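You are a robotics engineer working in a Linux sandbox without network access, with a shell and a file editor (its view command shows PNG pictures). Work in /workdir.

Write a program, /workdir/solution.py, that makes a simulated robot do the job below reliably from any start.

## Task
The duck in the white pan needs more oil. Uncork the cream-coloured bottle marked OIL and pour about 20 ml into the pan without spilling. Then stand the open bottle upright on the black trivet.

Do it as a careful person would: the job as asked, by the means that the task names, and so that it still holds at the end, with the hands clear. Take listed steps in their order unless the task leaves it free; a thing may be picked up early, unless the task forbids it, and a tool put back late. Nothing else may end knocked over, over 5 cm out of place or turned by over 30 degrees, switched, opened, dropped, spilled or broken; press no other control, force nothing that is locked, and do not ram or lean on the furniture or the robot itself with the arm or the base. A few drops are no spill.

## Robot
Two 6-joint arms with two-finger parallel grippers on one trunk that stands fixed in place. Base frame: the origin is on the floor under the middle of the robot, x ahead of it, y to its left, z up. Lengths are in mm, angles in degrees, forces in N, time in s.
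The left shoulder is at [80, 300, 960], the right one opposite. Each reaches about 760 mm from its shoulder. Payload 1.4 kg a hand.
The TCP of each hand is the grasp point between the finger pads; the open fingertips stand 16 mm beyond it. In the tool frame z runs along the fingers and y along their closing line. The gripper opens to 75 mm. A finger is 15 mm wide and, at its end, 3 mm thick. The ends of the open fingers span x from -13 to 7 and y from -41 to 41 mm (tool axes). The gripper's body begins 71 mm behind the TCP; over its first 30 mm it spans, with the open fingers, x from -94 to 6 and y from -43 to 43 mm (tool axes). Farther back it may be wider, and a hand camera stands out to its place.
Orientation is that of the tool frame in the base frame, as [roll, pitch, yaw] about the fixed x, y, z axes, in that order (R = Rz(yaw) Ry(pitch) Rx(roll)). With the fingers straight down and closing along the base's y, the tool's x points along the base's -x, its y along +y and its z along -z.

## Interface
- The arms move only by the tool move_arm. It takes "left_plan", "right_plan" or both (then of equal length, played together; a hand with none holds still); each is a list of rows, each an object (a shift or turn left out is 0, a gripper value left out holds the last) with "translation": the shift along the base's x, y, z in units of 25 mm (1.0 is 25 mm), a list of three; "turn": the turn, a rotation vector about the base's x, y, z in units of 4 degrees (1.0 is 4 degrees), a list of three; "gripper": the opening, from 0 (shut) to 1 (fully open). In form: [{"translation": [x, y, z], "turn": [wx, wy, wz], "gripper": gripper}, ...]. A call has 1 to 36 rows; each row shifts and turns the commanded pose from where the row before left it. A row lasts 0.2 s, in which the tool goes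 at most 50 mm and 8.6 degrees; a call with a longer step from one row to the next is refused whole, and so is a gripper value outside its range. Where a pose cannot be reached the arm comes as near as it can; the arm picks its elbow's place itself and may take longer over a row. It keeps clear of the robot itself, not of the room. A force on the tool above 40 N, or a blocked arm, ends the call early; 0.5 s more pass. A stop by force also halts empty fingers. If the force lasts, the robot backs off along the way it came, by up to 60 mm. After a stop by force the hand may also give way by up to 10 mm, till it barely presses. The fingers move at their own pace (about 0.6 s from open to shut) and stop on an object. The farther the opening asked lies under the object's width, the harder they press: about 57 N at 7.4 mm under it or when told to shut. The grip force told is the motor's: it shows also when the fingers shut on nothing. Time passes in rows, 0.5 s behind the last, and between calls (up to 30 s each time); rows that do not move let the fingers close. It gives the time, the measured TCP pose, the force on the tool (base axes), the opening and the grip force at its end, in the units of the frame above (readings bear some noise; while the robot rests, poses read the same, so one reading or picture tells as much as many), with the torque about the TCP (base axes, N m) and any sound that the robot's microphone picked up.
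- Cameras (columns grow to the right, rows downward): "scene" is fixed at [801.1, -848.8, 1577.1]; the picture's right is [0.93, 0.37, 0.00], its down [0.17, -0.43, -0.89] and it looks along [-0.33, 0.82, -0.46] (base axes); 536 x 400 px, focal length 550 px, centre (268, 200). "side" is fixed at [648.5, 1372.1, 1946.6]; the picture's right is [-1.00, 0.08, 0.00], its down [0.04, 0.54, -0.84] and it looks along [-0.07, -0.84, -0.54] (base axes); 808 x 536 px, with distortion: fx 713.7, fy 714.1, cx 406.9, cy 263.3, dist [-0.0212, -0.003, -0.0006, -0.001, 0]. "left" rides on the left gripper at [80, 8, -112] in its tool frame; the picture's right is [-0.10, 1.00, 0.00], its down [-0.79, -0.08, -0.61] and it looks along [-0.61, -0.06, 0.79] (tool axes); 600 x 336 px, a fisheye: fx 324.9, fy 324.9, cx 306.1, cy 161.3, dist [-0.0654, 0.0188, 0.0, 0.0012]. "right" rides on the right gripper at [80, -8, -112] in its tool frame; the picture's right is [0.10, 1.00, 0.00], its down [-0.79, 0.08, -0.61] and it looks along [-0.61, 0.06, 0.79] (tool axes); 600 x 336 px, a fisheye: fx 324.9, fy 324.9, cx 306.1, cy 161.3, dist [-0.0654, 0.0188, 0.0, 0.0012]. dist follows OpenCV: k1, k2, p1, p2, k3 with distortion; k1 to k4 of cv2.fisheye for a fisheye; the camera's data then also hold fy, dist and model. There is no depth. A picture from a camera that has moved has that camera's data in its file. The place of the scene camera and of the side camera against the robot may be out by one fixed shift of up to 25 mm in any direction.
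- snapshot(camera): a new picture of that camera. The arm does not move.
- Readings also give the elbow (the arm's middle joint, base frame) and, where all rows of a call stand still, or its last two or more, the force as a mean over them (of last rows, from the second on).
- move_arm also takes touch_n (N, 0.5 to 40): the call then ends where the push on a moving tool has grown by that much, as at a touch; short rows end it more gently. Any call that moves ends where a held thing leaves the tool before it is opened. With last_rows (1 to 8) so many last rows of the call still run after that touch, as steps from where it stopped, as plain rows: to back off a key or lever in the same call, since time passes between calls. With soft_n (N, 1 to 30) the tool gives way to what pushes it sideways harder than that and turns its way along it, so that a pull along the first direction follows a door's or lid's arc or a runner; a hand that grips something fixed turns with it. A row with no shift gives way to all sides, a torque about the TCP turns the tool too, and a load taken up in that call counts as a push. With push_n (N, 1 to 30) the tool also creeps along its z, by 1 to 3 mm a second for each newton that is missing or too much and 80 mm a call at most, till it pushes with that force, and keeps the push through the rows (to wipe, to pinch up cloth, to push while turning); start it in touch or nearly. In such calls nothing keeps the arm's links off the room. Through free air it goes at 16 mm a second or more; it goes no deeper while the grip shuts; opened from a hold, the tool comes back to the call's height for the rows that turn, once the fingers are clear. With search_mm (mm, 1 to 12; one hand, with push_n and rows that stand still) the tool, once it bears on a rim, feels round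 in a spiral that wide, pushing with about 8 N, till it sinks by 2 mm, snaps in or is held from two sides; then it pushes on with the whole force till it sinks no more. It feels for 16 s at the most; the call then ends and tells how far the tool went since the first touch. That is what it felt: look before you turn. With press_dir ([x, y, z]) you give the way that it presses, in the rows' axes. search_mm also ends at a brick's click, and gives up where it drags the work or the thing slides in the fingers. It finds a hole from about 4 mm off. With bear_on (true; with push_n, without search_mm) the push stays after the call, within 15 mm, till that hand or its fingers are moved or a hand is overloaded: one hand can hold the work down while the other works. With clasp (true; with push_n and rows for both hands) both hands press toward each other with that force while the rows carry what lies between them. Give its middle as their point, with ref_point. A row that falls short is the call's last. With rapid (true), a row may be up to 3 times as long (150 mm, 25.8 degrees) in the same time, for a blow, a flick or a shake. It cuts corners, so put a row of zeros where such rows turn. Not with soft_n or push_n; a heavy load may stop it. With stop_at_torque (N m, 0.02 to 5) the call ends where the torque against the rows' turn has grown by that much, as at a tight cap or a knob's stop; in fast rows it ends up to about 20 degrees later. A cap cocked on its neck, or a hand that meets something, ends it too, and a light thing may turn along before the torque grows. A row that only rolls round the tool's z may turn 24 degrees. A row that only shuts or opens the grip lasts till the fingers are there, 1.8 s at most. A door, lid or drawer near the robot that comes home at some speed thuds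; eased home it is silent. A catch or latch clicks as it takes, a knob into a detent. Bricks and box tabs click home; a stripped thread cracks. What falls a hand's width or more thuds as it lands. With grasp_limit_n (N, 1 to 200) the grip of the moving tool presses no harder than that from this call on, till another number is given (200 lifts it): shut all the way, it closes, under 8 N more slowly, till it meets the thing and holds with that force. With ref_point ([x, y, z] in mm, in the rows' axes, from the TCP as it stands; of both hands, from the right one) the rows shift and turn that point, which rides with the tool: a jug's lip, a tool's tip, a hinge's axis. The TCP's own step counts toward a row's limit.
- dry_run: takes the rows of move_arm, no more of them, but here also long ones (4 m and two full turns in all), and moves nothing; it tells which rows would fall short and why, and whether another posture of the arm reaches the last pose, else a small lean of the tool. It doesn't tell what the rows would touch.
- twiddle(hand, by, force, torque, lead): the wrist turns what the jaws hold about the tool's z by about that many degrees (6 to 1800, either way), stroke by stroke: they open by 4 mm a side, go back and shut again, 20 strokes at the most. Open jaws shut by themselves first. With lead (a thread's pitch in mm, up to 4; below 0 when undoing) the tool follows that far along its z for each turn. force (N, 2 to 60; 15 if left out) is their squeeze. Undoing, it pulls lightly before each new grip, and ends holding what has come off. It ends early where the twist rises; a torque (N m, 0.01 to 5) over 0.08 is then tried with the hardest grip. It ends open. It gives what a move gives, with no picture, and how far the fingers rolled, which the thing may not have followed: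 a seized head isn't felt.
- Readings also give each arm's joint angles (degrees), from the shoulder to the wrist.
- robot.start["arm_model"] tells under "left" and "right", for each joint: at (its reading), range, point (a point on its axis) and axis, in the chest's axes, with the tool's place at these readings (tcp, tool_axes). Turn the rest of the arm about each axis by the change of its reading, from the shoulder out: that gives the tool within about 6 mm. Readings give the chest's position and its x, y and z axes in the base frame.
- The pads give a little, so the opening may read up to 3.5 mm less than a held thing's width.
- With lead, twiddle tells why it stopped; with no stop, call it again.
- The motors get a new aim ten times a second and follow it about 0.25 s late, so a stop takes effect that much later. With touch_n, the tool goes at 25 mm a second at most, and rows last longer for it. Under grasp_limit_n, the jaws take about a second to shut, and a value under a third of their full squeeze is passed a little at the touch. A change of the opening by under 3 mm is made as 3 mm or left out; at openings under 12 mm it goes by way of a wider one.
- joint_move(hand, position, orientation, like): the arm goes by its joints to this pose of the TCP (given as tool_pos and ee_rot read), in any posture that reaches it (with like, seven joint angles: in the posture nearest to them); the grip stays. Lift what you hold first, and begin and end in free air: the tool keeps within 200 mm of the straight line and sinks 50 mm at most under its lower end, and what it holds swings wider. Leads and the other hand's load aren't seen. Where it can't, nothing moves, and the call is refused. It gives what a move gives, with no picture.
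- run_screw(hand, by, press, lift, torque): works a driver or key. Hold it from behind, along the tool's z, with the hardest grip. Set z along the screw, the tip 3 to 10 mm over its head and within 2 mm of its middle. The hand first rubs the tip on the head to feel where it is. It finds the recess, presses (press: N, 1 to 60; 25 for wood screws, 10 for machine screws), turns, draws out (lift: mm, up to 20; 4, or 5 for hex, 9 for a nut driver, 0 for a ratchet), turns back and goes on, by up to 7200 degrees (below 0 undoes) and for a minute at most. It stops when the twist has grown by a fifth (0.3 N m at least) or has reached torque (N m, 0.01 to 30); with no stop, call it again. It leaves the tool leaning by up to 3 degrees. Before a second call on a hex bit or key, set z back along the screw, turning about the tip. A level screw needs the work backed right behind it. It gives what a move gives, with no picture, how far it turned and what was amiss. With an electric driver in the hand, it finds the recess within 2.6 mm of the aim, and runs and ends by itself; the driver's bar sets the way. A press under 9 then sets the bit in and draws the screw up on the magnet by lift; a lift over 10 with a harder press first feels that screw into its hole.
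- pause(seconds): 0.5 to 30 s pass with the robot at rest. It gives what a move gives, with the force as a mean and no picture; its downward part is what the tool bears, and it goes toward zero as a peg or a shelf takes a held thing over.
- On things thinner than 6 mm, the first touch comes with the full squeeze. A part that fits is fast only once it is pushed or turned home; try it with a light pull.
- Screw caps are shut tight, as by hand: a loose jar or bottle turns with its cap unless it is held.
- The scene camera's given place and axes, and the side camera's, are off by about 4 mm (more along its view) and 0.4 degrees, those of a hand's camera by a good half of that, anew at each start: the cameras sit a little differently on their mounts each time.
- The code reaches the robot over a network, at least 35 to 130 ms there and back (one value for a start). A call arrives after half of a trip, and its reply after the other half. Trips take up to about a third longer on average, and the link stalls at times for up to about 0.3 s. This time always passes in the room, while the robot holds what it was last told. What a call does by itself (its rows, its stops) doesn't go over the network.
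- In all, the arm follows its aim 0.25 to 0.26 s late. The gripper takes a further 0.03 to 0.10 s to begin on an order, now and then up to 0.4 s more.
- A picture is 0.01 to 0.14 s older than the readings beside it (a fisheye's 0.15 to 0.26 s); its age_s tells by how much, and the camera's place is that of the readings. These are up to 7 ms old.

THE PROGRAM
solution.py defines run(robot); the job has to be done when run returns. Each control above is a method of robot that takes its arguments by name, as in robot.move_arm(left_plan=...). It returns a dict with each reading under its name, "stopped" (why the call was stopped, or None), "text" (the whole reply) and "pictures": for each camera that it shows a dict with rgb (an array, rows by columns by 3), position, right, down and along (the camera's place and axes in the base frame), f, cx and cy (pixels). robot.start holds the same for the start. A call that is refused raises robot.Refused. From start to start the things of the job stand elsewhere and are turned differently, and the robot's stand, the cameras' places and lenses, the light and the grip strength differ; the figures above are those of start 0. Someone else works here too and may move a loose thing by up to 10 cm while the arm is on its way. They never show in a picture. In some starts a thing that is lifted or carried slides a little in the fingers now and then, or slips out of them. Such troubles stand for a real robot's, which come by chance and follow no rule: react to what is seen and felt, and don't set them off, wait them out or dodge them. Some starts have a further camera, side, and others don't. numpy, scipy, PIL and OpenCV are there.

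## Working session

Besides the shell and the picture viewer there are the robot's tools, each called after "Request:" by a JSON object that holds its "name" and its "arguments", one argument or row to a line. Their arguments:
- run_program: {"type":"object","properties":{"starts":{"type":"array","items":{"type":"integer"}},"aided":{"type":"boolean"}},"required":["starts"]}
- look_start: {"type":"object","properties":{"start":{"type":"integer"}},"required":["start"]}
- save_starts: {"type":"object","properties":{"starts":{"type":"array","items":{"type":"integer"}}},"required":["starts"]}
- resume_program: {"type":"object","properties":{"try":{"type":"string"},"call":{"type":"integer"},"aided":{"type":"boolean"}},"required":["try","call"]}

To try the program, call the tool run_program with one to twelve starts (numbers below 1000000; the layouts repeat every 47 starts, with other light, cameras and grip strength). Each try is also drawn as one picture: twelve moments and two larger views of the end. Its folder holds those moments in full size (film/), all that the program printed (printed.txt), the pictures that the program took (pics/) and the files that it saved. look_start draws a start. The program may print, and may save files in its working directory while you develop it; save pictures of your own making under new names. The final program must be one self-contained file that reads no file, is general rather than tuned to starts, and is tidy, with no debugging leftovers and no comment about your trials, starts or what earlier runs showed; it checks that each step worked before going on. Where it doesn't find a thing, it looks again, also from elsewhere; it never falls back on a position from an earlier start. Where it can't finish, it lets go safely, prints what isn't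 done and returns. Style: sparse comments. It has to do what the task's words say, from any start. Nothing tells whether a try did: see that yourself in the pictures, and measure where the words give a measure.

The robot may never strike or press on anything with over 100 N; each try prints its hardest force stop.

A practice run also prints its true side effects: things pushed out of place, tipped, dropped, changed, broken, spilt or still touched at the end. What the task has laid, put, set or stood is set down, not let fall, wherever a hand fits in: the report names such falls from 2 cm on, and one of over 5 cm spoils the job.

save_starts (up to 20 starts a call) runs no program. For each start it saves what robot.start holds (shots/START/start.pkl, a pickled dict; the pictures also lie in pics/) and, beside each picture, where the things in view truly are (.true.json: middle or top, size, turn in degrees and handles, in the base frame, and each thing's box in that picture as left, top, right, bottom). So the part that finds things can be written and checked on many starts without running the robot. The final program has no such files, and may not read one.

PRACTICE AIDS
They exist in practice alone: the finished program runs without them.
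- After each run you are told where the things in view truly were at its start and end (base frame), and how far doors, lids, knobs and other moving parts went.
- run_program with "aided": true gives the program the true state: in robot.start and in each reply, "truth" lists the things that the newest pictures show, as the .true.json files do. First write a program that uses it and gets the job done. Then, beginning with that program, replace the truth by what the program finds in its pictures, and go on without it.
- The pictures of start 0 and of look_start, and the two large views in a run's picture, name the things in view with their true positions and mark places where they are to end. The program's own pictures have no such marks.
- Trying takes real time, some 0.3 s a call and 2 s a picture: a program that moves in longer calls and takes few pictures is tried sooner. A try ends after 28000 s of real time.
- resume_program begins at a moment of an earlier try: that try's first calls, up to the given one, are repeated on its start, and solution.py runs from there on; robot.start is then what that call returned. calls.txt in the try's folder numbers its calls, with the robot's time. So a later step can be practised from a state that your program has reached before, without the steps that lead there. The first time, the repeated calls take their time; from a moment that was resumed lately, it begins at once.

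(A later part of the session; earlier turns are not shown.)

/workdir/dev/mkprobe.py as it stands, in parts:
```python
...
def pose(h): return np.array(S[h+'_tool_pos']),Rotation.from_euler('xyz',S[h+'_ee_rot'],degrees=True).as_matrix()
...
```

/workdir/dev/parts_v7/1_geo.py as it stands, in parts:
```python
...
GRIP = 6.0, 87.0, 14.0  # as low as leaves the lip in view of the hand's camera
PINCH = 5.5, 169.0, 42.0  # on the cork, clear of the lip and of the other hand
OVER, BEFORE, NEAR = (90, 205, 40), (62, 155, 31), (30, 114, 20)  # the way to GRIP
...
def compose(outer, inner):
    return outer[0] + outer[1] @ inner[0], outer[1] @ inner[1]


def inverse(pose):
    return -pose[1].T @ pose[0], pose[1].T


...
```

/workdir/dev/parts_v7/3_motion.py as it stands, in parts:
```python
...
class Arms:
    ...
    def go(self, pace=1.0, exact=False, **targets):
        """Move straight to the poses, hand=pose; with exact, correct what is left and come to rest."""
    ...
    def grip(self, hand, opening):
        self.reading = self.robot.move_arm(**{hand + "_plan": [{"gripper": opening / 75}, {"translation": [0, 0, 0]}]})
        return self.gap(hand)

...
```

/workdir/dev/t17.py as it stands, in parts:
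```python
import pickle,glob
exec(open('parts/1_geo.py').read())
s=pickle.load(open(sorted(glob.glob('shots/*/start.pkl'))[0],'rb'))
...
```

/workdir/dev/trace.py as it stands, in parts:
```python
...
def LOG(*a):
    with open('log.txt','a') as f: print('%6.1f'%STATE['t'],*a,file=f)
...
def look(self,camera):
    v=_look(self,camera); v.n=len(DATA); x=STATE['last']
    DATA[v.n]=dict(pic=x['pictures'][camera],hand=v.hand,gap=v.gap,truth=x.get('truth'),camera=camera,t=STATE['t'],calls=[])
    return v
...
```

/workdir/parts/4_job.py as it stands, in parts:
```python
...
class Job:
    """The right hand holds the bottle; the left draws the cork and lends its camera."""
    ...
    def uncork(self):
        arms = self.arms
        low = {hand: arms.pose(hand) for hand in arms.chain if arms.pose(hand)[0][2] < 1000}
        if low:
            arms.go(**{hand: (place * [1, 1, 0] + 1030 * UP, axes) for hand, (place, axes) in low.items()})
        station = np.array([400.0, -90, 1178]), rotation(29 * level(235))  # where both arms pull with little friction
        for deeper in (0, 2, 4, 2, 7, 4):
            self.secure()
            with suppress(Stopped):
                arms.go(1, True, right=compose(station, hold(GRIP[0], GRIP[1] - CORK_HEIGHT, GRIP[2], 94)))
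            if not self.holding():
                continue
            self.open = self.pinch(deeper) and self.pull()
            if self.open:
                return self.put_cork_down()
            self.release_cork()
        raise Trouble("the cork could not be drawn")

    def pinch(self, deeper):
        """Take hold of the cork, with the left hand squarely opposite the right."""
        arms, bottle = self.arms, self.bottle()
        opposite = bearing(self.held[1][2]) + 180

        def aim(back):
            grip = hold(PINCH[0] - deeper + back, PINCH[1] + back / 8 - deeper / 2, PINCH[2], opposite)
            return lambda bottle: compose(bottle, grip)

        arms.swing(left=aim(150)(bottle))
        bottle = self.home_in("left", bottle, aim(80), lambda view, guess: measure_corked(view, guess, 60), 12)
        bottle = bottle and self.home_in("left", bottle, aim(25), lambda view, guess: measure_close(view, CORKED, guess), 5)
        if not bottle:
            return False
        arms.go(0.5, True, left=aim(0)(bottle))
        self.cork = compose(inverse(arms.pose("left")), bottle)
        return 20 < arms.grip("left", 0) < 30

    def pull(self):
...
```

View /workdir/dev/v.png

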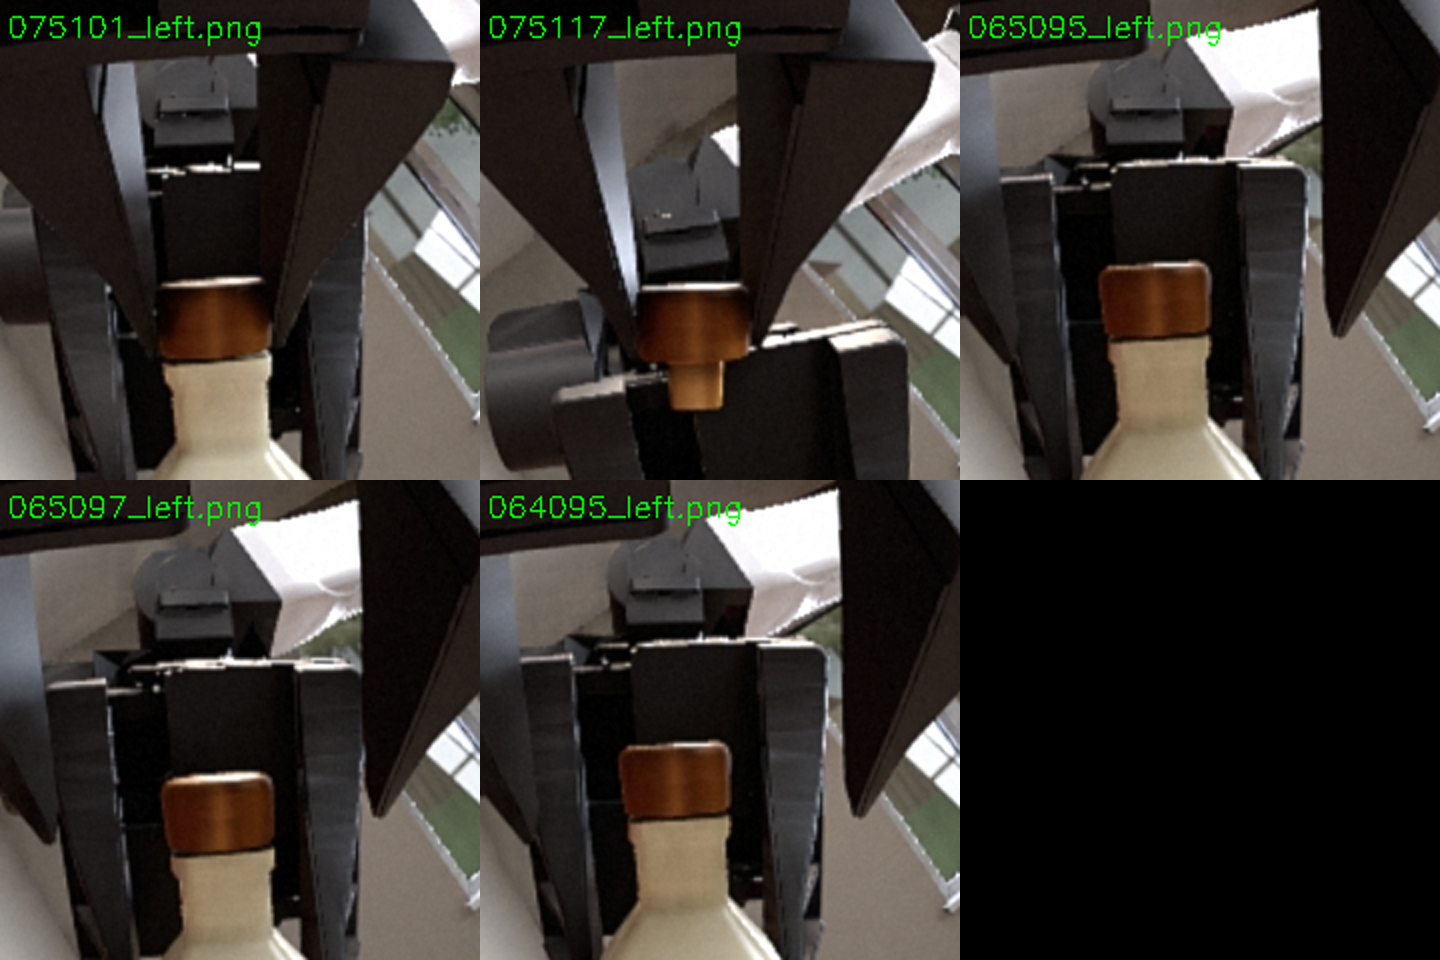

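```bash
cd /workdir && cp -r parts dev/parts_v8 && python - <<'E'
import re
def sub(f,a,b):
    s=open(f).read(); assert s.count(a)==1,(f,a); open(f,'w').write(s.replace(a,b))
sub('parts/1_geo.py','PINCH = 5.5, 169.0, 42.0  # on the cork, clear of the lip and of the other hand','PINCH = 1.5, 167.5, 42.0  # on the cork, with the fingertips just over the lip')
sub('parts/4_job.py','for deeper in (0, 2, 4, 2, 7, 4):','for deeper in (0, 2, 0, 4, -2, 2):')
sub('parts/4_job.py','''        arms.go(0.5, True, left=aim(0)(bottle))
        self.cork = compose(inverse(arms.pose("left")), bottle)
        return 20 < arms.grip("left", 0) < 30
''','''        target = aim(0)(bottle)
        for tolerance in (3, 4, 5):
            arms.go(0.5, True, left=target)
            if np.linalg.norm(arms.pose("left")[0] - target[0]) < tolerance:
                self.cork = compose(inverse(arms.pose("left")), bottle)
                return 20 < arms.grip("left", 0) < 30
        return False
''')
E
grep -n "PINCH" parts/*.py; cat dev/quick.py
cat > dev/uncork_only.py <<'E'
Job.pour=lambda self: None
Job.stand_on_trivet=lambda self: None
_put=Job.put_cork_down
def put(self):
    self.arms.look("left"); LOG('cork pic',len(DATA)-1); _put(self)
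Job.put_cork_down=put
E
./build.sh dev/trace.py dev/uncork_only.py
```

```text
parts/1_geo.py:23:PINCH = 1.5, 167.5, 42.0  # on the cork, with the fingertips just over the lip
parts/4_job.py:218:            grip = hold(PINCH[0] - deeper + back, PINCH[1] + back / 8 - deeper / 2, PINCH[2], opposite)
parts/4_job.py:283:            axes = hand_axes(bearing(spot - arms.chain["left"].shoulder), PINCH[2] + 2)
from scipy.optimize import minimize
def sig(x): return 1/(1+np.exp(-np.clip(x,-30,30)))
def corkness(rgb):
    f=rgb.astype(float)+3; a=np.log(f[...,1]/f[...,0]); b=np.log(f[...,2]/f[...,1])
    return sig((a+1.2)/0.1)*sig((-0.24-a)/0.03)*sig((-0.6-a-b)/0.05)
ANG=np.linspace(0,2*np.pi,24,endpoint=False)
def cork_pts(P):
    return np.vstack([np.c_[r*np.cos(ANG),r*np.sin(ANG),ANG*0+z] for r,z in((13.2,-7.6),(13.5,5.5),(12,7.6))])+P
def inside(poly,X,Y):
    h=cv2.convexHull(poly.astype(np.float32))[:,0].astype(float)
    e=np.roll(h,-1,0)-h; n=np.c_[-e[:,1],e[:,0]]/np.maximum(np.linalg.norm(e,axis=1),1e-9)[:,None]
    if (n[0]@(h.mean(0)-h[0]))<0: n=-n
    d=(X[...,None]-h[:,0])*n[:,0]+(Y[...,None]-h[:,1])*n[:,1]
    return np.clip(0.5+d.min(-1)/1.5,0,1)
def cork_quick(pic,guess,dbg=None):
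    C=pic if isinstance(pic,Cam) else Cam(pic); m=corkness(C.rgb)-0.5
    u=C.project(cork_pts(guess)); c=u.mean(0); w,h=np.ptp(u,axis=0)
    s=cv2.boxFilter(m,-1,(int(w),int(h)))
    Y,X=np.mgrid[:m.shape[0],:m.shape[1]]
    s[np.hypot(X-c[0],Y-c[1])>1.3*w]=-1
    y,x=np.unravel_index(s.argmax(),s.shape)
    d=np.linalg.norm(guess-C.p); P0=guess+(C.R[0]*(x-c[0])+C.R[1]*(y-c[1]))*d/C.f[0]
    sl=np.s_[max(0,int(y-h)):int(y+h),max(0,int(x-w)):int(x+w)]
    v=(P0-C.p)/np.linalg.norm(P0-C.p); A=np.array([C.R[0],C.R[1],4*v])
    r=minimize(lambda t:-(inside(C.project(cork_pts(P0+t@A)),X[sl],Y[sl])*m[sl]).sum()+8*t[2]**2,np.zeros(3),method='Nelder-Mead',options=dict(initial_simplex=np.vstack([np.zeros(3),2*np.eye(3)]),xatol=0.05,fatol=0.2))
    P=P0+r.x@A; k=inside(C.project(cork_pts(P)),X[sl],Y[sl]); q=(k*(m[sl]+.5)).sum()/k.sum()
    print('cork',P,'guess',guess,'q %.2f'%q,'dist %.1f'%np.linalg.norm(P-C.p))
    if dbg is not None:
        im=cv2.resize(C.rgb[sl][:,:,::-1],None,fx=4,fy=4,interpolation=cv2.INTER_CUBIC)
        hh=cv2.convexHull((((C.project(cork_pts(P))-[sl[1].start,sl[0].start])+0.5)*4).astype(np.int32)); cv2.polylines(im,[hh],True,(0,255,0),1); dbg.append(im[::-1,::-1].copy())
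    else: assert np.linalg.norm(P-guess)<30 and q>0.4
    return P
```

Request:
{"name": "run_program", "arguments": {
  "starts": [44,295,312,330,58,207,355,68,193,236,297,210]
}}

```text
start 44: the program ran to its end; ended at 94 s after 64 calls; force stops 0; side effects: oil is still touched; picture: runs/076_start44/film.png
truly, at the start (base frame, mm): oil bottle middle [485.0, -102.0, 976.0], turned 115.0 degrees; shallow casserole pan middle [770.0, 40.0, 934.0], turned -90.0 degrees; trivet top [480.0, 192.0, 918.0], turned 63.0 degrees; trivet middle [480.0, 192.0, 909.0], turned 63.0 degrees; duck piece middle [668.0, 104.0, 924.0], turned -90.0 degrees; duck piece middle [698.0, 143.0, 924.0], turned -90.0 degrees; slotted turner middle [758.0, 367.0, 916.0], turned -2.0 degrees; cork stopper middle [485.0, -102.0, 1055.0], turned 115.0 degrees; duck piece middle [691.0, 106.0, 920.0], turned -90.0 degrees
truly, at the end (base frame, mm): oil bottle middle [429.0, -182.0, 1078.0], turned 131.0 degrees; shallow casserole pan middle [770.0, 40.0, 934.0], turned -90.0 degrees; trivet top [480.0, 192.0, 918.0], turned 63.0 degrees; cork stopper middle [481.0, 401.0, 913.0], turned -75.0 degrees; trivet middle [480.0, 192.0, 909.0], turned 63.0 degrees; right zone key middle [624.0, -100.0, 905.0], slid to -0.0 (shut 0.0, open 2.0); slotted turner middle [758.0, 367.0, 916.0], turned -2.0 degrees; middle zone key middle [624.0, -45.0, 905.0], slid to -0.0 (shut 0.0, open 2.0); hob power key middle [624.0, 160.0, 905.0], slid to -0.0 (shut 0.0, open 2.0); top drawer unit drawer middle [640.0, 500.0, 777.0], slid to 0.0 (shut 0.0, open 635.0); steel mixing bowl middle [715.0, 550.0, 950.0], turned -90.0 degrees; left zone key middle [624.0,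 10.0, 905.0], slid to -0.0 (shut 0.0, open 2.0); duck piece middle [680.0, -40.0, 921.0], turned -90.0 degrees; minus key middle [624.0, 115.0, 905.0], slid to -0.0 (shut 0.0, open 2.0); duck piece middle [704.0, -58.0, 924.0], turned -90.0 degrees; duck piece middle [665.0, 14.0, 921.0], turned -90.0 degrees
truly, parts that move: right zone key slides from 0 (shut) to 2 (open) mm: -0 at the start, -0 to -0 on the way, -0 at the end; middle zone key slides from 0 (shut) to 2 (open) mm: -0 at the start, -0 to -0 on the way, -0 at the end; left zone key slides from 0 (shut) to 2 (open) mm: -0 at the start, -0 to -0 on the way, -0 at the end; plus key slides from 0 (shut) to 2 (open) mm: -0 at the start, -0 to -0 on the way, -0 at the end; minus key slides from 0 (shut) to 2 (open) mm: -0 at the start, -0 to -0 on the way, -0 at the end; top pan drawer unit pan drawer slides from 0 (shut) to 635 (open) mm: 0 at the start, 0 to 0 on the way, 0 at the end; hob power key slides from 0 (shut) to 2 (open) mm: -0 at the start, -0 to -0 on the way, -0 at the end; top drawer unit drawer slides from 0 (shut) to 635 (open) mm: 0 at the start, 0 to 0 on the way, 0 at the end

start 295: the program ran to its end; ended at 141 s after 100 calls; force stops 0; side effects: oil is still touched; picture: runs/076_start295/film.png
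truly, at the start (base frame, mm): oil bottle middle [420.0, -153.0, 976.0], turned 134.0 degrees; shallow casserole pan middle [770.0, -160.0, 934.0], turned -90.0 degrees; trivet top [429.0, 84.0, 918.0], turned -65.0 degrees; trivet middle [429.0, 84.0, 909.0], turned -65.0 degrees; cork stopper middle [420.0, -153.0, 1055.0], turned 134.0 degrees; steel mixing bowl middle [715.0, 350.0, 950.0], turned -90.0 degrees; top drawer unit drawer middle [640.0, 300.0, 777.0], slid to 0.0 (shut 0.0, open 635.0); right zone key middle [624.0, -300.0, 905.0], slid to -0.0 (shut 0.0, open 2.0)
truly, at the end (base frame, mm): oil bottle middle [436.0, -180.0, 1046.0], turned 128.0 degrees; shallow casserole pan middle [770.0, -160.0, 934.0], turned -90.0 degrees; trivet top [429.0, 84.0, 918.0], turned -65.0 degrees; cork stopper middle [439.0, 281.0, 913.0], turned -95.0 degrees; trivet middle [429.0, 84.0, 909.0], turned -65.0 degrees; left zone key middle [624.0, -190.0, 905.0], slid to -0.0 (shut 0.0, open 2.0); plus key middle [624.0, -125.0, 905.0], slid to -0.0 (shut 0.0, open 2.0); middle zone key middle [624.0, -245.0, 905.0], slid to -0.0 (shut 0.0, open 2.0); minus key middle [624.0, -85.0, 905.0], slid to -0.0 (shut 0.0, open 2.0); duck piece middle [665.0, -186.0, 921.0], turned -90.0 degrees; right zone key middle [624.0, -300.0, 905.0], slid to -0.0 (shut 0.0, open 2.0); hob power key middle [624.0, -40.0, 905.0], slid to -0.0 (shut 0.0, open 2.0); duck piece middle [668.0, -96.0, 924.0], turned -90.0 degrees; duck piece middle [685.0, -157.0, 919.0], turned -90.0 degrees; duck piece middle [680.0, -240.0, 921.0], turned -90.0 degrees; duck piece middle [690.0, -204.0, 923.0], turned -90.0 degrees
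truly, parts that move: top drawer unit drawer slides from 0 (shut) to 635 (open) mm: 0 at the start, 0 to 0 on the way, 0 at the end; right zone key slides from 0 (shut) to 2 (open) mm: -0 at the start, -0 to -0 on the way, -0 at the end; middle zone key slides from 0 (shut) to 2 (open) mm: -0 at the start, -0 to -0 on the way, -0 at the end; left zone key slides from 0 (shut) to 2 (open) mm: -0 at the start, -0 to -0 on the way, -0 at the end; plus key slides from 0 (shut) to 2 (open) mm: -0 at the start, -0 to -0 on the way, -0 at the end; minus key slides from 0 (shut) to 2 (open) mm: -0 at the start, -0 to -0 on the way, -0 at the end; hob power key slides from 0 (shut) to 2 (open) mm: -0 at the start, -0 to -0 on the way, -0 at the end

start 312: the program ran to its end; ended at 92 s after 65 calls; force stops 0; side effects: oil is still touched; picture: runs/076_start312/film.png
truly, at the start (base frame, mm): oil bottle middle [386.0, -197.0, 976.0], turned 5.0 degrees; shallow casserole pan middle [770.0, -160.0, 934.0], turned -90.0 degrees; trivet top [421.0, 18.0, 918.0], turned -134.0 degrees; cork stopper middle [386.0, -197.0, 1055.0], turned 5.0 degrees; trivet middle [421.0, 18.0, 909.0], turned -134.0 degrees; steel mixing bowl middle [715.0, 350.0, 950.0], turned -90.0 degrees; top drawer unit drawer middle [640.0, 300.0, 777.0], slid to 0.0 (shut 0.0, open 635.0); right zone key middle [624.0, -300.0, 905.0], slid to -0.0 (shut 0.0, open 2.0)
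truly, at the end (base frame, mm): oil bottle middle [425.0, -179.0, 1074.0], turned 39.0 degrees; shallow casserole pan middle [770.0, -160.0, 934.0], turned -90.0 degrees; trivet top [421.0, 18.0, 918.0], turned -134.0 degrees; cork stopper middle [442.0, 220.0, 913.0], turned 166.0 degrees; trivet middle [421.0, 18.0, 909.0], turned -134.0 degrees; left zone key middle [624.0, -190.0, 905.0], slid to -0.0 (shut 0.0, open 2.0); middle zone key middle [624.0, -245.0, 905.0], slid to -0.0 (shut 0.0, open 2.0); plus key middle [624.0, -125.0, 905.0], slid to -0.0 (shut 0.0, open 2.0); minus key middle [624.0, -85.0, 905.0], slid to -0.0 (shut 0.0, open 2.0); right zone key middle [624.0, -300.0, 905.0], slid to -0.0 (shut 0.0, open 2.0); duck piece middle [665.0, -186.0, 921.0], turned -90.0 degrees; hob power key middle [624.0, -40.0, 905.0], slid to -0.0 (shut 0.0, open 2.0); duck piece middle [668.0, -96.0, 924.0], turned -90.0 degrees; duck piece middle [685.0, -157.0, 919.0], turned -90.0 degrees; duck piece middle [680.0, -240.0, 921.0], turned -90.0 degrees; duck piece middle [690.0, -204.0, 923.0], turned -90.0 degrees
truly, parts that move: top drawer unit drawer slides from 0 (shut) to 635 (open) mm: 0 at the start, 0 to 0 on the way, 0 at the end; right zone key slides from 0 (shut) to 2 (open) mm: -0 at the start, -0 to -0 on the way, -0 at the end; middle zone key slides from 0 (shut) to 2 (open) mm: -0 at the start, -0 to -0 on the way, -0 at the end; left zone key slides from 0 (shut) to 2 (open) mm: -0 at the start, -0 to -0 on the way, -0 at the end; plus key slides from 0 (shut) to 2 (open) mm: -0 at the start, -0 to -0 on the way, -0 at the end; minus key slides from 0 (shut) to 2 (open) mm: -0 at the start, -0 to -0 on the way, -0 at the end; hob power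 key slides from 0 (shut) to 2 (open) mm: -0 at the start, -0 to -0 on the way, -0 at the end

start 330: the program ran to its end; ended at 120 s after 83 calls; force stops 0; side effects: oil is still touched; picture: runs/076_start330/film.png
truly, at the start (base frame, mm): oil bottle middle [414.0, -125.0, 976.0], turned -96.0 degrees; shallow casserole pan middle [770.0, -110.0, 934.0], turned -90.0 degrees; trivet top [418.0, 130.0, 918.0], turned 164.0 degrees; trivet middle [418.0, 130.0, 909.0], turned 164.0 degrees; cork stopper middle [414.0, -125.0, 1055.0], turned -96.0 degrees; top drawer unit drawer middle [640.0, 350.0, 777.0], slid to 0.0 (shut 0.0, open 635.0); steel mixing bowl middle [715.0, 400.0, 950.0], turned -90.0 degrees; slotted turner middle [758.0, 217.0, 916.0], turned -2.0 degrees; hob power key middle [624.0, 10.0, 905.0], slid to -0.0 (shut 0.0, open 2.0)
truly, at the end (base frame, mm): oil bottle middle [433.0, -179.0, 1069.0], turned -53.0 degrees; shallow casserole pan middle [770.0, -110.0, 934.0], turned -90.0 degrees; trivet top [418.0, 130.0, 918.0], turned 164.0 degrees; cork stopper middle [427.0, 336.0, 913.0], turned 95.0 degrees; trivet middle [418.0, 130.0, 909.0], turned 164.0 degrees; middle zone key middle [624.0, -195.0, 905.0], slid to -0.0 (shut 0.0, open 2.0); left zone key middle [624.0, -140.0, 905.0], slid to -0.0 (shut 0.0, open 2.0); right zone key middle [624.0, -250.0, 905.0], slid to -0.0 (shut 0.0, open 2.0); plus key middle [624.0, -75.0, 905.0], slid to -0.0 (shut 0.0, open 2.0); duck piece middle [665.0, -136.0, 921.0], turned -90.0 degrees; duck piece middle [680.0, -190.0, 921.0], turned -90.0 degrees; minus key middle [624.0, -35.0, 905.0], slid to -0.0 (shut 0.0, open 2.0); duck piece middle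 [690.0, -154.0, 923.0], turned -90.0 degrees; duck piece middle [685.0, -107.0, 919.0], turned -90.0 degrees; duck piece middle [704.0, -208.0, 924.0], turned -90.0 degrees; duck piece middle [668.0, -46.0, 924.0], turned -90.0 degrees
truly, parts that move: top drawer unit drawer slides from 0 (shut) to 635 (open) mm: 0 at the start, 0 to 0 on the way, 0 at the end; hob power key slides from 0 (shut) to 2 (open) mm: -0 at the start, -0 to -0 on the way, -0 at the end; middle zone key slides from 0 (shut) to 2 (open) mm: -0 at the start, -0 to -0 on the way, -0 at the end; left zone key slides from 0 (shut) to 2 (open) mm: -0 at the start, -0 to -0 on the way, -0 at the end; right zone key slides from 0 (shut) to 2 (open) mm: -0 at the start, -0 to -0 on the way, -0 at the end; plus key slides from 0 (shut) to 2 (open) mm: -0 at the start, -0 to -0 on the way, -0 at the end; minus key slides from 0 (shut) to 2 (open) mm: -0 at the start, -0 to -0 on the way, -0 at the end

start 58: the program ran to its end; ended at 97 s after 69 calls; force stops 0; side effects: oil is still touched; picture: runs/076_start58/film.png
truly, at the start (base frame, mm): oil bottle middle [402.0, -116.0, 976.0], turned -17.0 degrees; shallow casserole pan middle [770.0, -160.0, 934.0], turned -90.0 degrees; trivet top [435.0, 53.0, 918.0], turned 162.0 degrees; trivet middle [435.0, 53.0, 909.0], turned 162.0 degrees; cork stopper middle [402.0, -116.0, 1055.0], turned -17.0 degrees; steel mixing bowl middle [715.0, 350.0, 950.0], turned -90.0 degrees; top drawer unit drawer middle [640.0, 300.0, 777.0], slid to 0.0 (shut 0.0, open 635.0); right zone key middle [624.0, -300.0, 905.0], slid to -0.0 (shut 0.0, open 2.0)
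truly, at the end (base frame, mm): oil bottle middle [438.0, -173.0, 1073.0], turned -50.0 degrees; shallow casserole pan middle [770.0, -160.0, 934.0], turned -90.0 degrees; trivet top [435.0, 53.0, 918.0], turned 162.0 degrees; cork stopper middle [457.0, 270.0, 913.0], turned 90.0 degrees; trivet middle [435.0, 53.0, 909.0], turned 162.0 degrees; left zone key middle [624.0, -190.0, 905.0], slid to -0.0 (shut 0.0, open 2.0); middle zone key middle [624.0, -245.0, 905.0], slid to -0.0 (shut 0.0, open 2.0); plus key middle [624.0, -125.0, 905.0], slid to -0.0 (shut 0.0, open 2.0); minus key middle [624.0, -85.0, 905.0], slid to -0.0 (shut 0.0, open 2.0); right zone key middle [624.0, -300.0, 905.0], slid to -0.0 (shut 0.0, open 2.0); duck piece middle [665.0, -186.0, 921.0], turned -90.0 degrees; steel mixing bowl middle [715.0, 350.0, 950.0], turned -90.0 degrees; hob power key middle [624.0, -40.0, 905.0], slid to -0.0 (shut 0.0, open 2.0); duck piece middle [668.0, -96.0, 924.0], turned -90.0 degrees; duck piece middle [680.0, -240.0, 921.0], turned -90.0 degrees; duck piece middle [685.0, -157.0, 919.0], turned -90.0 degrees
truly, parts that move: top drawer unit drawer slides from 0 (shut) to 635 (open) mm: 0 at the start, 0 to 0 on the way, 0 at the end; right zone key slides from 0 (shut) to 2 (open) mm: -0 at the start, -0 to -0 on the way, -0 at the end; left zone key slides from 0 (shut) to 2 (open) mm: -0 at the start, -0 to -0 on the way, -0 at the end; plus key slides from 0 (shut) to 2 (open) mm: -0 at the start, -0 to -0 on the way, -0 at the end; middle zone key slides from 0 (shut) to 2 (open) mm: -0 at the start, -0 to -0 on the way, -0 at the end; minus key slides from 0 (shut) to 2 (open) mm: -0 at the start, -0 to -0 on the way, -0 at the end; hob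 power key slides from 0 (shut) to 2 (open) mm: -0 at the start, -0 to -0 on the way, -0 at the end

start 207: the program ran to its end; ended at 93 s after 68 calls; force stops 0; side effects: oil is still touched; picture: runs/076_start207/film.png
truly, at the start (base frame, mm): oil bottle middle [534.0, -78.0, 976.0], turned 120.0 degrees; shallow casserole pan middle [770.0, -10.0, 934.0], turned -90.0 degrees; trivet top [422.0, 168.0, 918.0], turned 48.0 degrees; trivet middle [422.0, 168.0, 909.0], turned 48.0 degrees; hob power key middle [624.0, 110.0, 905.0], slid to -0.0 (shut 0.0, open 2.0); minus key middle [624.0, 65.0, 905.0], slid to -0.0 (shut 0.0, open 2.0); slotted turner middle [758.0, 317.0, 916.0], turned -2.0 degrees; plus key middle [624.0, 25.0, 905.0], slid to -0.0 (shut 0.0, open 2.0); cork stopper middle [534.0, -78.0, 1055.0], turned 120.0 degrees; top drawer unit drawer middle [640.0, 450.0, 777.0], slid to 0.0 (shut 0.0, open 635.0)
truly, at the end (base frame, mm): oil bottle middle [432.0, -182.0, 1062.0], turned 128.0 degrees; shallow casserole pan middle [770.0, -10.0, 934.0], turned -90.0 degrees; trivet top [422.0, 168.0, 918.0], turned 48.0 degrees; cork stopper middle [453.0, 388.0, 913.0], turned -77.0 degrees; trivet middle [422.0, 168.0, 909.0], turned 48.0 degrees; right zone key middle [624.0, -150.0, 905.0], slid to -0.0 (shut 0.0, open 2.0); middle zone key middle [624.0, -95.0, 905.0], slid to -0.0 (shut 0.0, open 2.0); left zone key middle [624.0, -40.0, 905.0], slid to -0.0 (shut 0.0, open 2.0); duck piece middle [680.0, -90.0, 921.0], turned -90.0 degrees; duck piece middle [665.0, -36.0, 921.0], turned -90.0 degrees; slotted turner middle [758.0, 317.0, 916.0], turned -2.0 degrees; top drawer unit drawer middle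 [640.0, 450.0, 777.0], slid to 0.0 (shut 0.0, open 635.0); duck piece middle [704.0, -108.0, 924.0], turned -90.0 degrees; steel mixing bowl middle [715.0, 500.0, 950.0], turned -90.0 degrees; duck piece middle [690.0, -54.0, 923.0], turned -90.0 degrees; plus key middle [624.0, 25.0, 905.0], slid to -0.0 (shut 0.0, open 2.0)
truly, parts that move: hob power key slides from 0 (shut) to 2 (open) mm: -0 at the start, -0 to -0 on the way, -0 at the end; minus key slides from 0 (shut) to 2 (open) mm: -0 at the start, -0 to -0 on the way, -0 at the end; plus key slides from 0 (shut) to 2 (open) mm: -0 at the start, -0 to -0 on the way, -0 at the end; top drawer unit drawer slides from 0 (shut) to 635 (open) mm: 0 at the start, 0 to 0 on the way, 0 at the end; right zone key slides from 0 (shut) to 2 (open) mm: -0 at the start, -0 to -0 on the way, -0 at the end; middle zone key slides from 0 (shut) to 2 (open) mm: -0 at the start, -0 to -0 on the way, -0 at the end; left zone key slides from 0 (shut) to 2 (open) mm: -0 at the start, -0 to -0 on the way, -0 at the end

start 355: the program ran to its end; ended at 102 s after 70 calls; force stops 2, the hardest at 40 N; side effects: oil is still touched; picture: runs/076_start355/film.png
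truly, at the start (base frame, mm): oil bottle middle [416.0, -114.0, 976.0], turned -34.0 degrees; shallow casserole pan middle [770.0, -60.0, 934.0], turned -90.0 degrees; trivet top [461.0, 170.0, 918.0], turned 85.0 degrees; trivet middle [461.0, 170.0, 909.0], turned 85.0 degrees; cork stopper middle [416.0, -114.0, 1055.0], turned -34.0 degrees; hob power key middle [624.0, 60.0, 905.0], slid to -0.0 (shut 0.0, open 2.0); top drawer unit drawer middle [640.0, 400.0, 777.0], slid to 0.0 (shut 0.0, open 635.0); slotted turner middle [758.0, 267.0, 916.0], turned -2.0 degrees; steel mixing bowl middle [715.0, 450.0, 950.0], turned -90.0 degrees; minus key middle [624.0, 15.0, 905.0], slid to -0.0 (shut 0.0, open 2.0)
truly, at the end (base frame, mm): oil bottle middle [429.0, -189.0, 1057.0], turned -53.0 degrees; shallow casserole pan middle [770.0, -60.0, 934.0], turned -90.0 degrees; trivet top [461.0, 170.0, 918.0], turned 85.0 degrees; cork stopper middle [472.0, 374.0, 913.0], turned 95.0 degrees; trivet middle [461.0, 170.0, 909.0], turned 85.0 degrees; right zone key middle [624.0, -200.0, 905.0], slid to -0.0 (shut 0.0, open 2.0); middle zone key middle [624.0, -145.0, 905.0], slid to -0.0 (shut 0.0, open 2.0); left zone key middle [624.0, -90.0, 905.0], slid to -0.0 (shut 0.0, open 2.0); steel mixing bowl middle [715.0, 450.0, 950.0], turned -90.0 degrees; duck piece middle [680.0, -140.0, 921.0], turned -90.0 degrees; duck piece middle [665.0, -86.0, 921.0], turned -90.0 degrees; top drawer unit drawer middle [640.0, 400.0, 777.0], slid to 0.0 (shut 0.0, open 635.0); plus key middle [624.0, -25.0, 905.0], slid to -0.0 (shut 0.0, open 2.0); slotted turner middle [758.0, 267.0, 916.0], turned -2.0 degrees; duck piece middle [704.0, -158.0, 924.0], turned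 -90.0 degrees; duck piece middle [690.0, -104.0, 923.0], turned -90.0 degrees
truly, parts that move: hob power key slides from 0 (shut) to 2 (open) mm: -0 at the start, -0 to -0 on the way, -0 at the end; top drawer unit drawer slides from 0 (shut) to 635 (open) mm: 0 at the start, 0 to 0 on the way, 0 at the end; minus key slides from 0 (shut) to 2 (open) mm: -0 at the start, -0 to -0 on the way, -0 at the end; right zone key slides from 0 (shut) to 2 (open) mm: -0 at the start, -0 to -0 on the way, -0 at the end; middle zone key slides from 0 (shut) to 2 (open) mm: -0 at the start, -0 to -0 on the way, -0 at the end; left zone key slides from 0 (shut) to 2 (open) mm: -0 at the start, -0 to -0 on the way, -0 at the end; plus key slides from 0 (shut) to 2 (open) mm: -0 at the start, -0 to -0 on the way, -0 at the end

start 68: the program ran to its end; ended at 96 s after 68 calls; force stops 0; side effects: oil is still touched; picture: runs/076_start68/film.png
truly, at the start (base frame, mm): oil bottle middle [454.0, -85.0, 976.0], turned 40.0 degrees; shallow casserole pan middle [770.0, -110.0, 934.0], turned -90.0 degrees; trivet top [462.0, 125.0, 918.0], turned 5.0 degrees; trivet middle [462.0, 125.0, 909.0], turned 5.0 degrees; cork stopper middle [454.0, -85.0, 1055.0], turned 40.0 degrees; top drawer unit drawer middle [640.0, 350.0, 777.0], slid to 0.0 (shut 0.0, open 635.0); steel mixing bowl middle [715.0, 400.0, 950.0], turned -90.0 degrees; slotted turner middle [758.0, 217.0, 916.0], turned -2.0 degrees
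truly, at the end (base frame, mm): oil bottle middle [426.0, -182.0, 1066.0], turned 38.0 degrees; shallow casserole pan middle [770.0, -110.0, 934.0], turned -90.0 degrees; trivet top [462.0, 125.0, 918.0], turned 5.0 degrees; cork stopper middle [482.0, 331.0, 913.0], turned -176.0 degrees; trivet middle [462.0, 125.0, 909.0], turned 5.0 degrees; middle zone key middle [624.0, -195.0, 905.0], slid to -0.0 (shut 0.0, open 2.0); left zone key middle [624.0, -140.0, 905.0], slid to -0.0 (shut 0.0, open 2.0); right zone key middle [624.0, -250.0, 905.0], slid to -0.0 (shut 0.0, open 2.0); steel mixing bowl middle [715.0, 400.0, 950.0], turned -90.0 degrees; plus key middle [624.0, -75.0, 905.0], slid to -0.0 (shut 0.0, open 2.0); duck piece middle [665.0, -136.0, 921.0], turned -90.0 degrees; top drawer unit drawer middle [640.0, 350.0, 777.0], slid to 0.0 (shut 0.0, open 635.0); duck piece middle [680.0, -190.0, 921.0], turned -90.0 degrees; minus key middle [624.0, -35.0, 905.0], slid to -0.0 (shut 0.0, open 2.0); slotted turner middle [758.0, 217.0, 916.0], turned -2.0 degrees; duck piece middle [690.0, -154.0, 923.0], turned -90.0 degrees
truly, parts that move: top drawer unit drawer slides from 0 (shut) to 635 (open) mm: 0 at the start, 0 to 0 on the way, 0 at the end; left zone key slides from 0 (shut) to 2 (open) mm: -0 at the start, -0 to -0 on the way, -0 at the end; middle zone key slides from 0 (shut) to 2 (open) mm: -0 at the start, -0 to -0 on the way, -0 at the end; right zone key slides from 0 (shut) to 2 (open) mm: -0 at the start, -0 to -0 on the way, -0 at the end; plus key slides from 0 (shut) to 2 (open) mm: -0 at the start, -0 to -0 on the way, -0 at the end; minus key slides from 0 (shut) to 2 (open) mm: -0 at the start, -0 to -0 on the way, -0 at the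 end; hob power key slides from 0 (shut) to 2 (open) mm: -0 at the start, -0 to -0 on the way, -0 at the end

start 193: the program ran to its end; ended at 86 s after 64 calls; force stops 0; side effects: oil is still touched; picture: runs/076_start193/film.png
truly, at the start (base frame, mm): oil bottle middle [514.0, -132.0, 976.0], turned 63.0 degrees; shallow casserole pan middle [770.0, -60.0, 934.0], turned -90.0 degrees; trivet top [460.0, 27.0, 918.0], turned -108.0 degrees; trivet middle [460.0, 27.0, 909.0], turned -108.0 degrees; hob power key middle [624.0, 60.0, 905.0], slid to -0.0 (shut 0.0, open 2.0); cork stopper middle [514.0, -132.0, 1055.0], turned 63.0 degrees; top drawer unit drawer middle [640.0, 400.0, 777.0], slid to 0.0 (shut 0.0, open 635.0); slotted turner middle [758.0, 267.0, 916.0], turned -2.0 degrees; steel mixing bowl middle [715.0, 450.0, 950.0], turned -90.0 degrees; minus key middle [624.0, 15.0, 905.0], slid to -0.0 (shut 0.0, open 2.0)
truly, at the end (base frame, mm): oil bottle middle [434.0, -186.0, 1059.0], turned 43.0 degrees; shallow casserole pan middle [770.0, -60.0, 934.0], turned -90.0 degrees; trivet top [460.0, 27.0, 918.0], turned -108.0 degrees; cork stopper middle [478.0, 237.0, 913.0], turned 175.0 degrees; trivet middle [460.0, 27.0, 909.0], turned -108.0 degrees; right zone key middle [624.0, -200.0, 905.0], slid to -0.0 (shut 0.0, open 2.0); middle zone key middle [624.0, -145.0, 905.0], slid to -0.0 (shut 0.0, open 2.0); left zone key middle [624.0, -90.0, 905.0], slid to -0.0 (shut 0.0, open 2.0); hob power key middle [624.0, 60.0, 905.0], slid to -0.0 (shut 0.0, open 2.0); duck piece middle [680.0, -140.0, 921.0], turned -90.0 degrees; duck piece middle [665.0, -86.0, 921.0], turned -90.0 degrees; slotted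 turner middle [758.0, 267.0, 916.0], turned -2.0 degrees; plus key middle [624.0, -25.0, 905.0], slid to -0.0 (shut 0.0, open 2.0); minus key middle [624.0, 15.0, 905.0], slid to -0.0 (shut 0.0, open 2.0); duck piece middle [704.0, -158.0, 924.0], turned -90.0 degrees; duck piece middle [690.0, -104.0, 923.0], turned -90.0 degrees
truly, parts that move: hob power key slides from 0 (shut) to 2 (open) mm: -0 at the start, -0 to -0 on the way, -0 at the end; top drawer unit drawer slides from 0 (shut) to 635 (open) mm: 0 at the start, 0 to 0 on the way, 0 at the end; minus key slides from 0 (shut) to 2 (open) mm: -0 at the start, -0 to -0 on the way, -0 at the end; right zone key slides from 0 (shut) to 2 (open) mm: -0 at the start, -0 to -0 on the way, -0 at the end; middle zone key slides from 0 (shut) to 2 (open) mm: -0 at the start, -0 to -0 on the way, -0 at the end; left zone key slides from 0 (shut) to 2 (open) mm: -0 at the start, -0 to -0 on the way, -0 at the end; plus key slides from 0 (shut) to 2 (open) mm: -0 at the start, -0 to -0 on the way, -0 at the end

start 236: the program ran to its end; ended at 79 s after 57 calls; force stops 0; side effects: oil is still touched; picture: runs/076_start236/film.png
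truly, at the start (base frame, mm): oil bottle middle [414.0, -125.0, 976.0], turned -96.0 degrees; shallow casserole pan middle [770.0, -110.0, 934.0], turned -90.0 degrees; trivet top [418.0, 130.0, 918.0], turned 164.0 degrees; trivet middle [418.0, 130.0, 909.0], turned 164.0 degrees; cork stopper middle [414.0, -125.0, 1055.0], turned -96.0 degrees; top drawer unit drawer middle [640.0, 350.0, 777.0], slid to 0.0 (shut 0.0, open 635.0); steel mixing bowl middle [715.0, 400.0, 950.0], turned -90.0 degrees; slotted turner middle [758.0, 217.0, 916.0], turned -2.0 degrees; hob power key middle [624.0, 10.0, 905.0], slid to -0.0 (shut 0.0, open 2.0)
truly, at the end (base frame, mm): oil bottle middle [431.0, -181.0, 1067.0], turned -52.0 degrees; shallow casserole pan middle [770.0, -110.0, 934.0], turned -90.0 degrees; trivet top [418.0, 130.0, 918.0], turned 164.0 degrees; cork stopper middle [425.0, 335.0, 913.0], turned 94.0 degrees; trivet middle [418.0, 130.0, 909.0], turned 164.0 degrees; middle zone key middle [624.0, -195.0, 905.0], slid to -0.0 (shut 0.0, open 2.0); left zone key middle [624.0, -140.0, 905.0], slid to -0.0 (shut 0.0, open 2.0); right zone key middle [624.0, -250.0, 905.0], slid to -0.0 (shut 0.0, open 2.0); plus key middle [624.0, -75.0, 905.0], slid to -0.0 (shut 0.0, open 2.0); duck piece middle [665.0, -136.0, 921.0], turned -90.0 degrees; duck piece middle [680.0, -190.0, 921.0], turned -90.0 degrees; minus key middle [624.0, -35.0, 905.0], slid to -0.0 (shut 0.0, open 2.0); duck piece middle [690.0, -154.0, 923.0], turned -90.0 degrees; duck piece middle [685.0, -107.0, 919.0], turned -90.0 degrees; duck piece middle [704.0, -208.0, 924.0], turned -90.0 degrees; duck piece middle [668.0, -46.0, 924.0], turned -90.0 degrees
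truly, parts that move: top drawer unit drawer slides from 0 (shut) to 635 (open) mm: 0 at the start, 0 to 0 on the way, 0 at the end; hob power key slides from 0 (shut) to 2 (open) mm: -0 at the start, -0 to -0 on the way, -0 at the end; middle zone key slides from 0 (shut) to 2 (open) mm: -0 at the start, -0 to -0 on the way, -0 at the end; left zone key slides from 0 (shut) to 2 (open) mm: -0 at the start, -0 to -0 on the way, -0 at the end; right zone key slides from 0 (shut) to 2 (open) mm: -0 at the start, -0 to -0 on the way, -0 at the end; plus key slides from 0 (shut) to 2 (open) mm: -0 at the start, -0 to -0 on the way, -0 at the end; minus key slides from 0 (shut) to 2 (open) mm: -0 at the start, -0 to -0 on the way, -0 at the end

start 297: the program ran to its end; ended at 115 s after 89 calls; force stops 0; side effects: oil is still touched; picture: runs/076_start297/film.png
truly, at the start (base frame, mm): oil bottle middle [439.0, -269.0, 976.0], turned 136.0 degrees; shallow casserole pan middle [820.0, -210.0, 934.0], turned -90.0 degrees; trivet top [453.0, -52.0, 918.0], turned -6.0 degrees; cork stopper middle [439.0, -269.0, 1055.0], turned 136.0 degrees; trivet middle [453.0, -52.0, 909.0], turned -6.0 degrees; right zone key middle [674.0, -350.0, 905.0], slid to -0.0 (shut 0.0, open 2.0); middle zone key middle [674.0, -295.0, 905.0], slid to -0.0 (shut 0.0, open 2.0); left zone key middle [674.0, -240.0, 905.0], slid to -0.0 (shut 0.0, open 2.0); top drawer unit drawer middle [690.0, 250.0, 777.0], slid to 0.0 (shut 0.0, open 635.0); top pan drawer unit pan drawer middle [689.0, -450.0, 776.0], slid to 0.0 (shut 0.0, open 635.0); plus key middle [674.0, -175.0, 905.0], slid to -0.0 (shut 0.0, open 2.0); duck piece middle [715.0, -236.0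, 921.0], turned -90.0 degrees; duck piece middle [730.0, -290.0, 921.0], turned -90.0 degrees; minus key middle [674.0, -135.0, 905.0], slid to -0.0 (shut 0.0, open 2.0)
truly, at the end (base frame, mm): oil bottle middle [432.0, -183.0, 1057.0], turned -138.0 degrees; shallow casserole pan middle [820.0, -210.0, 934.0], turned -90.0 degrees; trivet top [453.0, -52.0, 918.0], turned -6.0 degrees; cork stopper middle [461.0, 140.0, 913.0], turned -18.0 degrees; trivet middle [453.0, -52.0, 909.0], turned -6.0 degrees; plus key middle [674.0, -175.0, 905.0], slid to -0.0 (shut 0.0, open 2.0); left zone key middle [674.0, -240.0, 905.0], slid to -0.0 (shut 0.0, open 2.0); minus key middle [674.0, -135.0, 905.0], slid to -0.0 (shut 0.0, open 2.0); hob power key middle [674.0, -90.0, 905.0], slid to -0.0 (shut 0.0, open 2.0); middle zone key middle [674.0, -295.0, 905.0], slid to -0.0 (shut 0.0, open 2.0); duck piece middle [715.0, -236.0, 921.0], turned -90.0 degrees; duck piece middle [718.0, -146.0, 924.0], turned -90.0 degrees; right zone key middle [674.0, -350.0, 905.0], slid to -0.0 (shut 0.0, open 2.0); duck piece middle [735.0, -207.0, 919.0], turned -90.0 degrees; duck piece middle [741.0, -144.0, 920.0], turned -90.0 degrees; duck piece middle [730.0, -290.0, 921.0], turned -90.0 degrees
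truly, parts that move: right zone key slides from 0 (shut) to 2 (open) mm: -0 at the start, -0 to -0 on the way, -0 at the end; middle zone key slides from 0 (shut) to 2 (open) mm: -0 at the start, -0 to -0 on the way, -0 at the end; left zone key slides from 0 (shut) to 2 (open) mm: -0 at the start, -0 to -0 on the way, -0 at the end; top drawer unit drawer slides from 0 (shut) to 635 (open) mm: 0 at the start, 0 to 0 on the way, 0 at the end; top pan drawer unit pan drawer slides from 0 (shut) to 635 (open) mm: 0 at the start, 0 to 0 on the way, 0 at the end; plus key slides from 0 (shut) to 2 (open) mm: -0 at the start, -0 to -0 on the way, -0 at the end; minus key slides from 0 (shut) to 2 (open) mm: -0 at the start, -0 to -0 on the way, -0 at the end; hob power key slides from 0 (shut) to 2 (open) mm: -0 at the start, -0 to -0 on the way, -0 at the end

start 210: the program ran to its end; ended at 88 s after 64 calls; force stops 0; side effects: oil is still touched; picture: runs/076_start210/film.png
truly, at the start (base frame, mm): oil bottle middle [476.0, -212.0, 976.0], turned -6.0 degrees; shallow casserole pan middle [770.0, -110.0, 934.0], turned -90.0 degrees; trivet top [463.0, 90.0, 918.0], turned 164.0 degrees; trivet middle [463.0, 90.0, 909.0], turned 164.0 degrees; cork stopper middle [476.0, -212.0, 1055.0], turned -6.0 degrees; top drawer unit drawer middle [640.0, 350.0, 777.0], slid to 0.0 (shut 0.0, open 635.0); steel mixing bowl middle [715.0, 400.0, 950.0], turned -90.0 degrees; slotted turner middle [758.0, 217.0, 916.0], turned -2.0 degrees
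truly, at the end (base frame, mm): oil bottle middle [434.0, -184.0, 1049.0], turned 39.0 degrees; shallow casserole pan middle [770.0, -110.0, 934.0], turned -90.0 degrees; trivet top [463.0, 90.0, 918.0], turned 164.0 degrees; cork stopper middle [455.0, 300.0, 913.0], turned -179.0 degrees; trivet middle [463.0, 90.0, 909.0], turned 164.0 degrees; middle zone key middle [624.0, -195.0, 905.0], slid to -0.0 (shut 0.0, open 2.0); left zone key middle [624.0, -140.0, 905.0], slid to -0.0 (shut 0.0, open 2.0); right zone key middle [624.0, -250.0, 905.0], slid to -0.0 (shut 0.0, open 2.0); plus key middle [624.0, -75.0, 905.0], slid to -0.0 (shut 0.0, open 2.0); duck piece middle [665.0, -136.0, 921.0], turned -90.0 degrees; duck piece middle [680.0, -190.0, 921.0], turned -90.0 degrees; minus key middle [624.0, -35.0, 905.0], slid to -0.0 (shut 0.0, open 2.0); duck piece middle [690.0, -154.0, 923.0], turned -90.0 degrees; duck piece middle [685.0, -107.0, 919.0], turned -90.0 degrees; duck piece middle [704.0, -208.0, 924.0], turned -90.0 degrees; duck piece middle [668.0, -46.0, 924.0], turned -90.0 degrees
truly, parts that move: top drawer unit drawer slides from 0 (shut) to 635 (open) mm: 0 at the start, 0 to 0 on the way, 0 at the end; right zone key slides from 0 (shut) to 2 (open) mm: -0 at the start, -0 to -0 on the way, -0 at the end; middle zone key slides from 0 (shut) to 2 (open) mm: -0 at the start, -0 to -0 on the way, -0 at the end; left zone key slides from 0 (shut) to 2 (open) mm: -0 at the start, -0 to -0 on the way, -0 at the end; plus key slides from 0 (shut) to 2 (open) mm: -0 at the start, -0 to -0 on the way, -0 at the end; minus key slides from 0 (shut) to 2 (open) mm: -0 at the start, -0 to -0 on the way, -0 at the end; hob power key slides from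 0 (shut) to 2 (open) mm: -0 at the start, -0 to -0 on the way, -0 at the end
```

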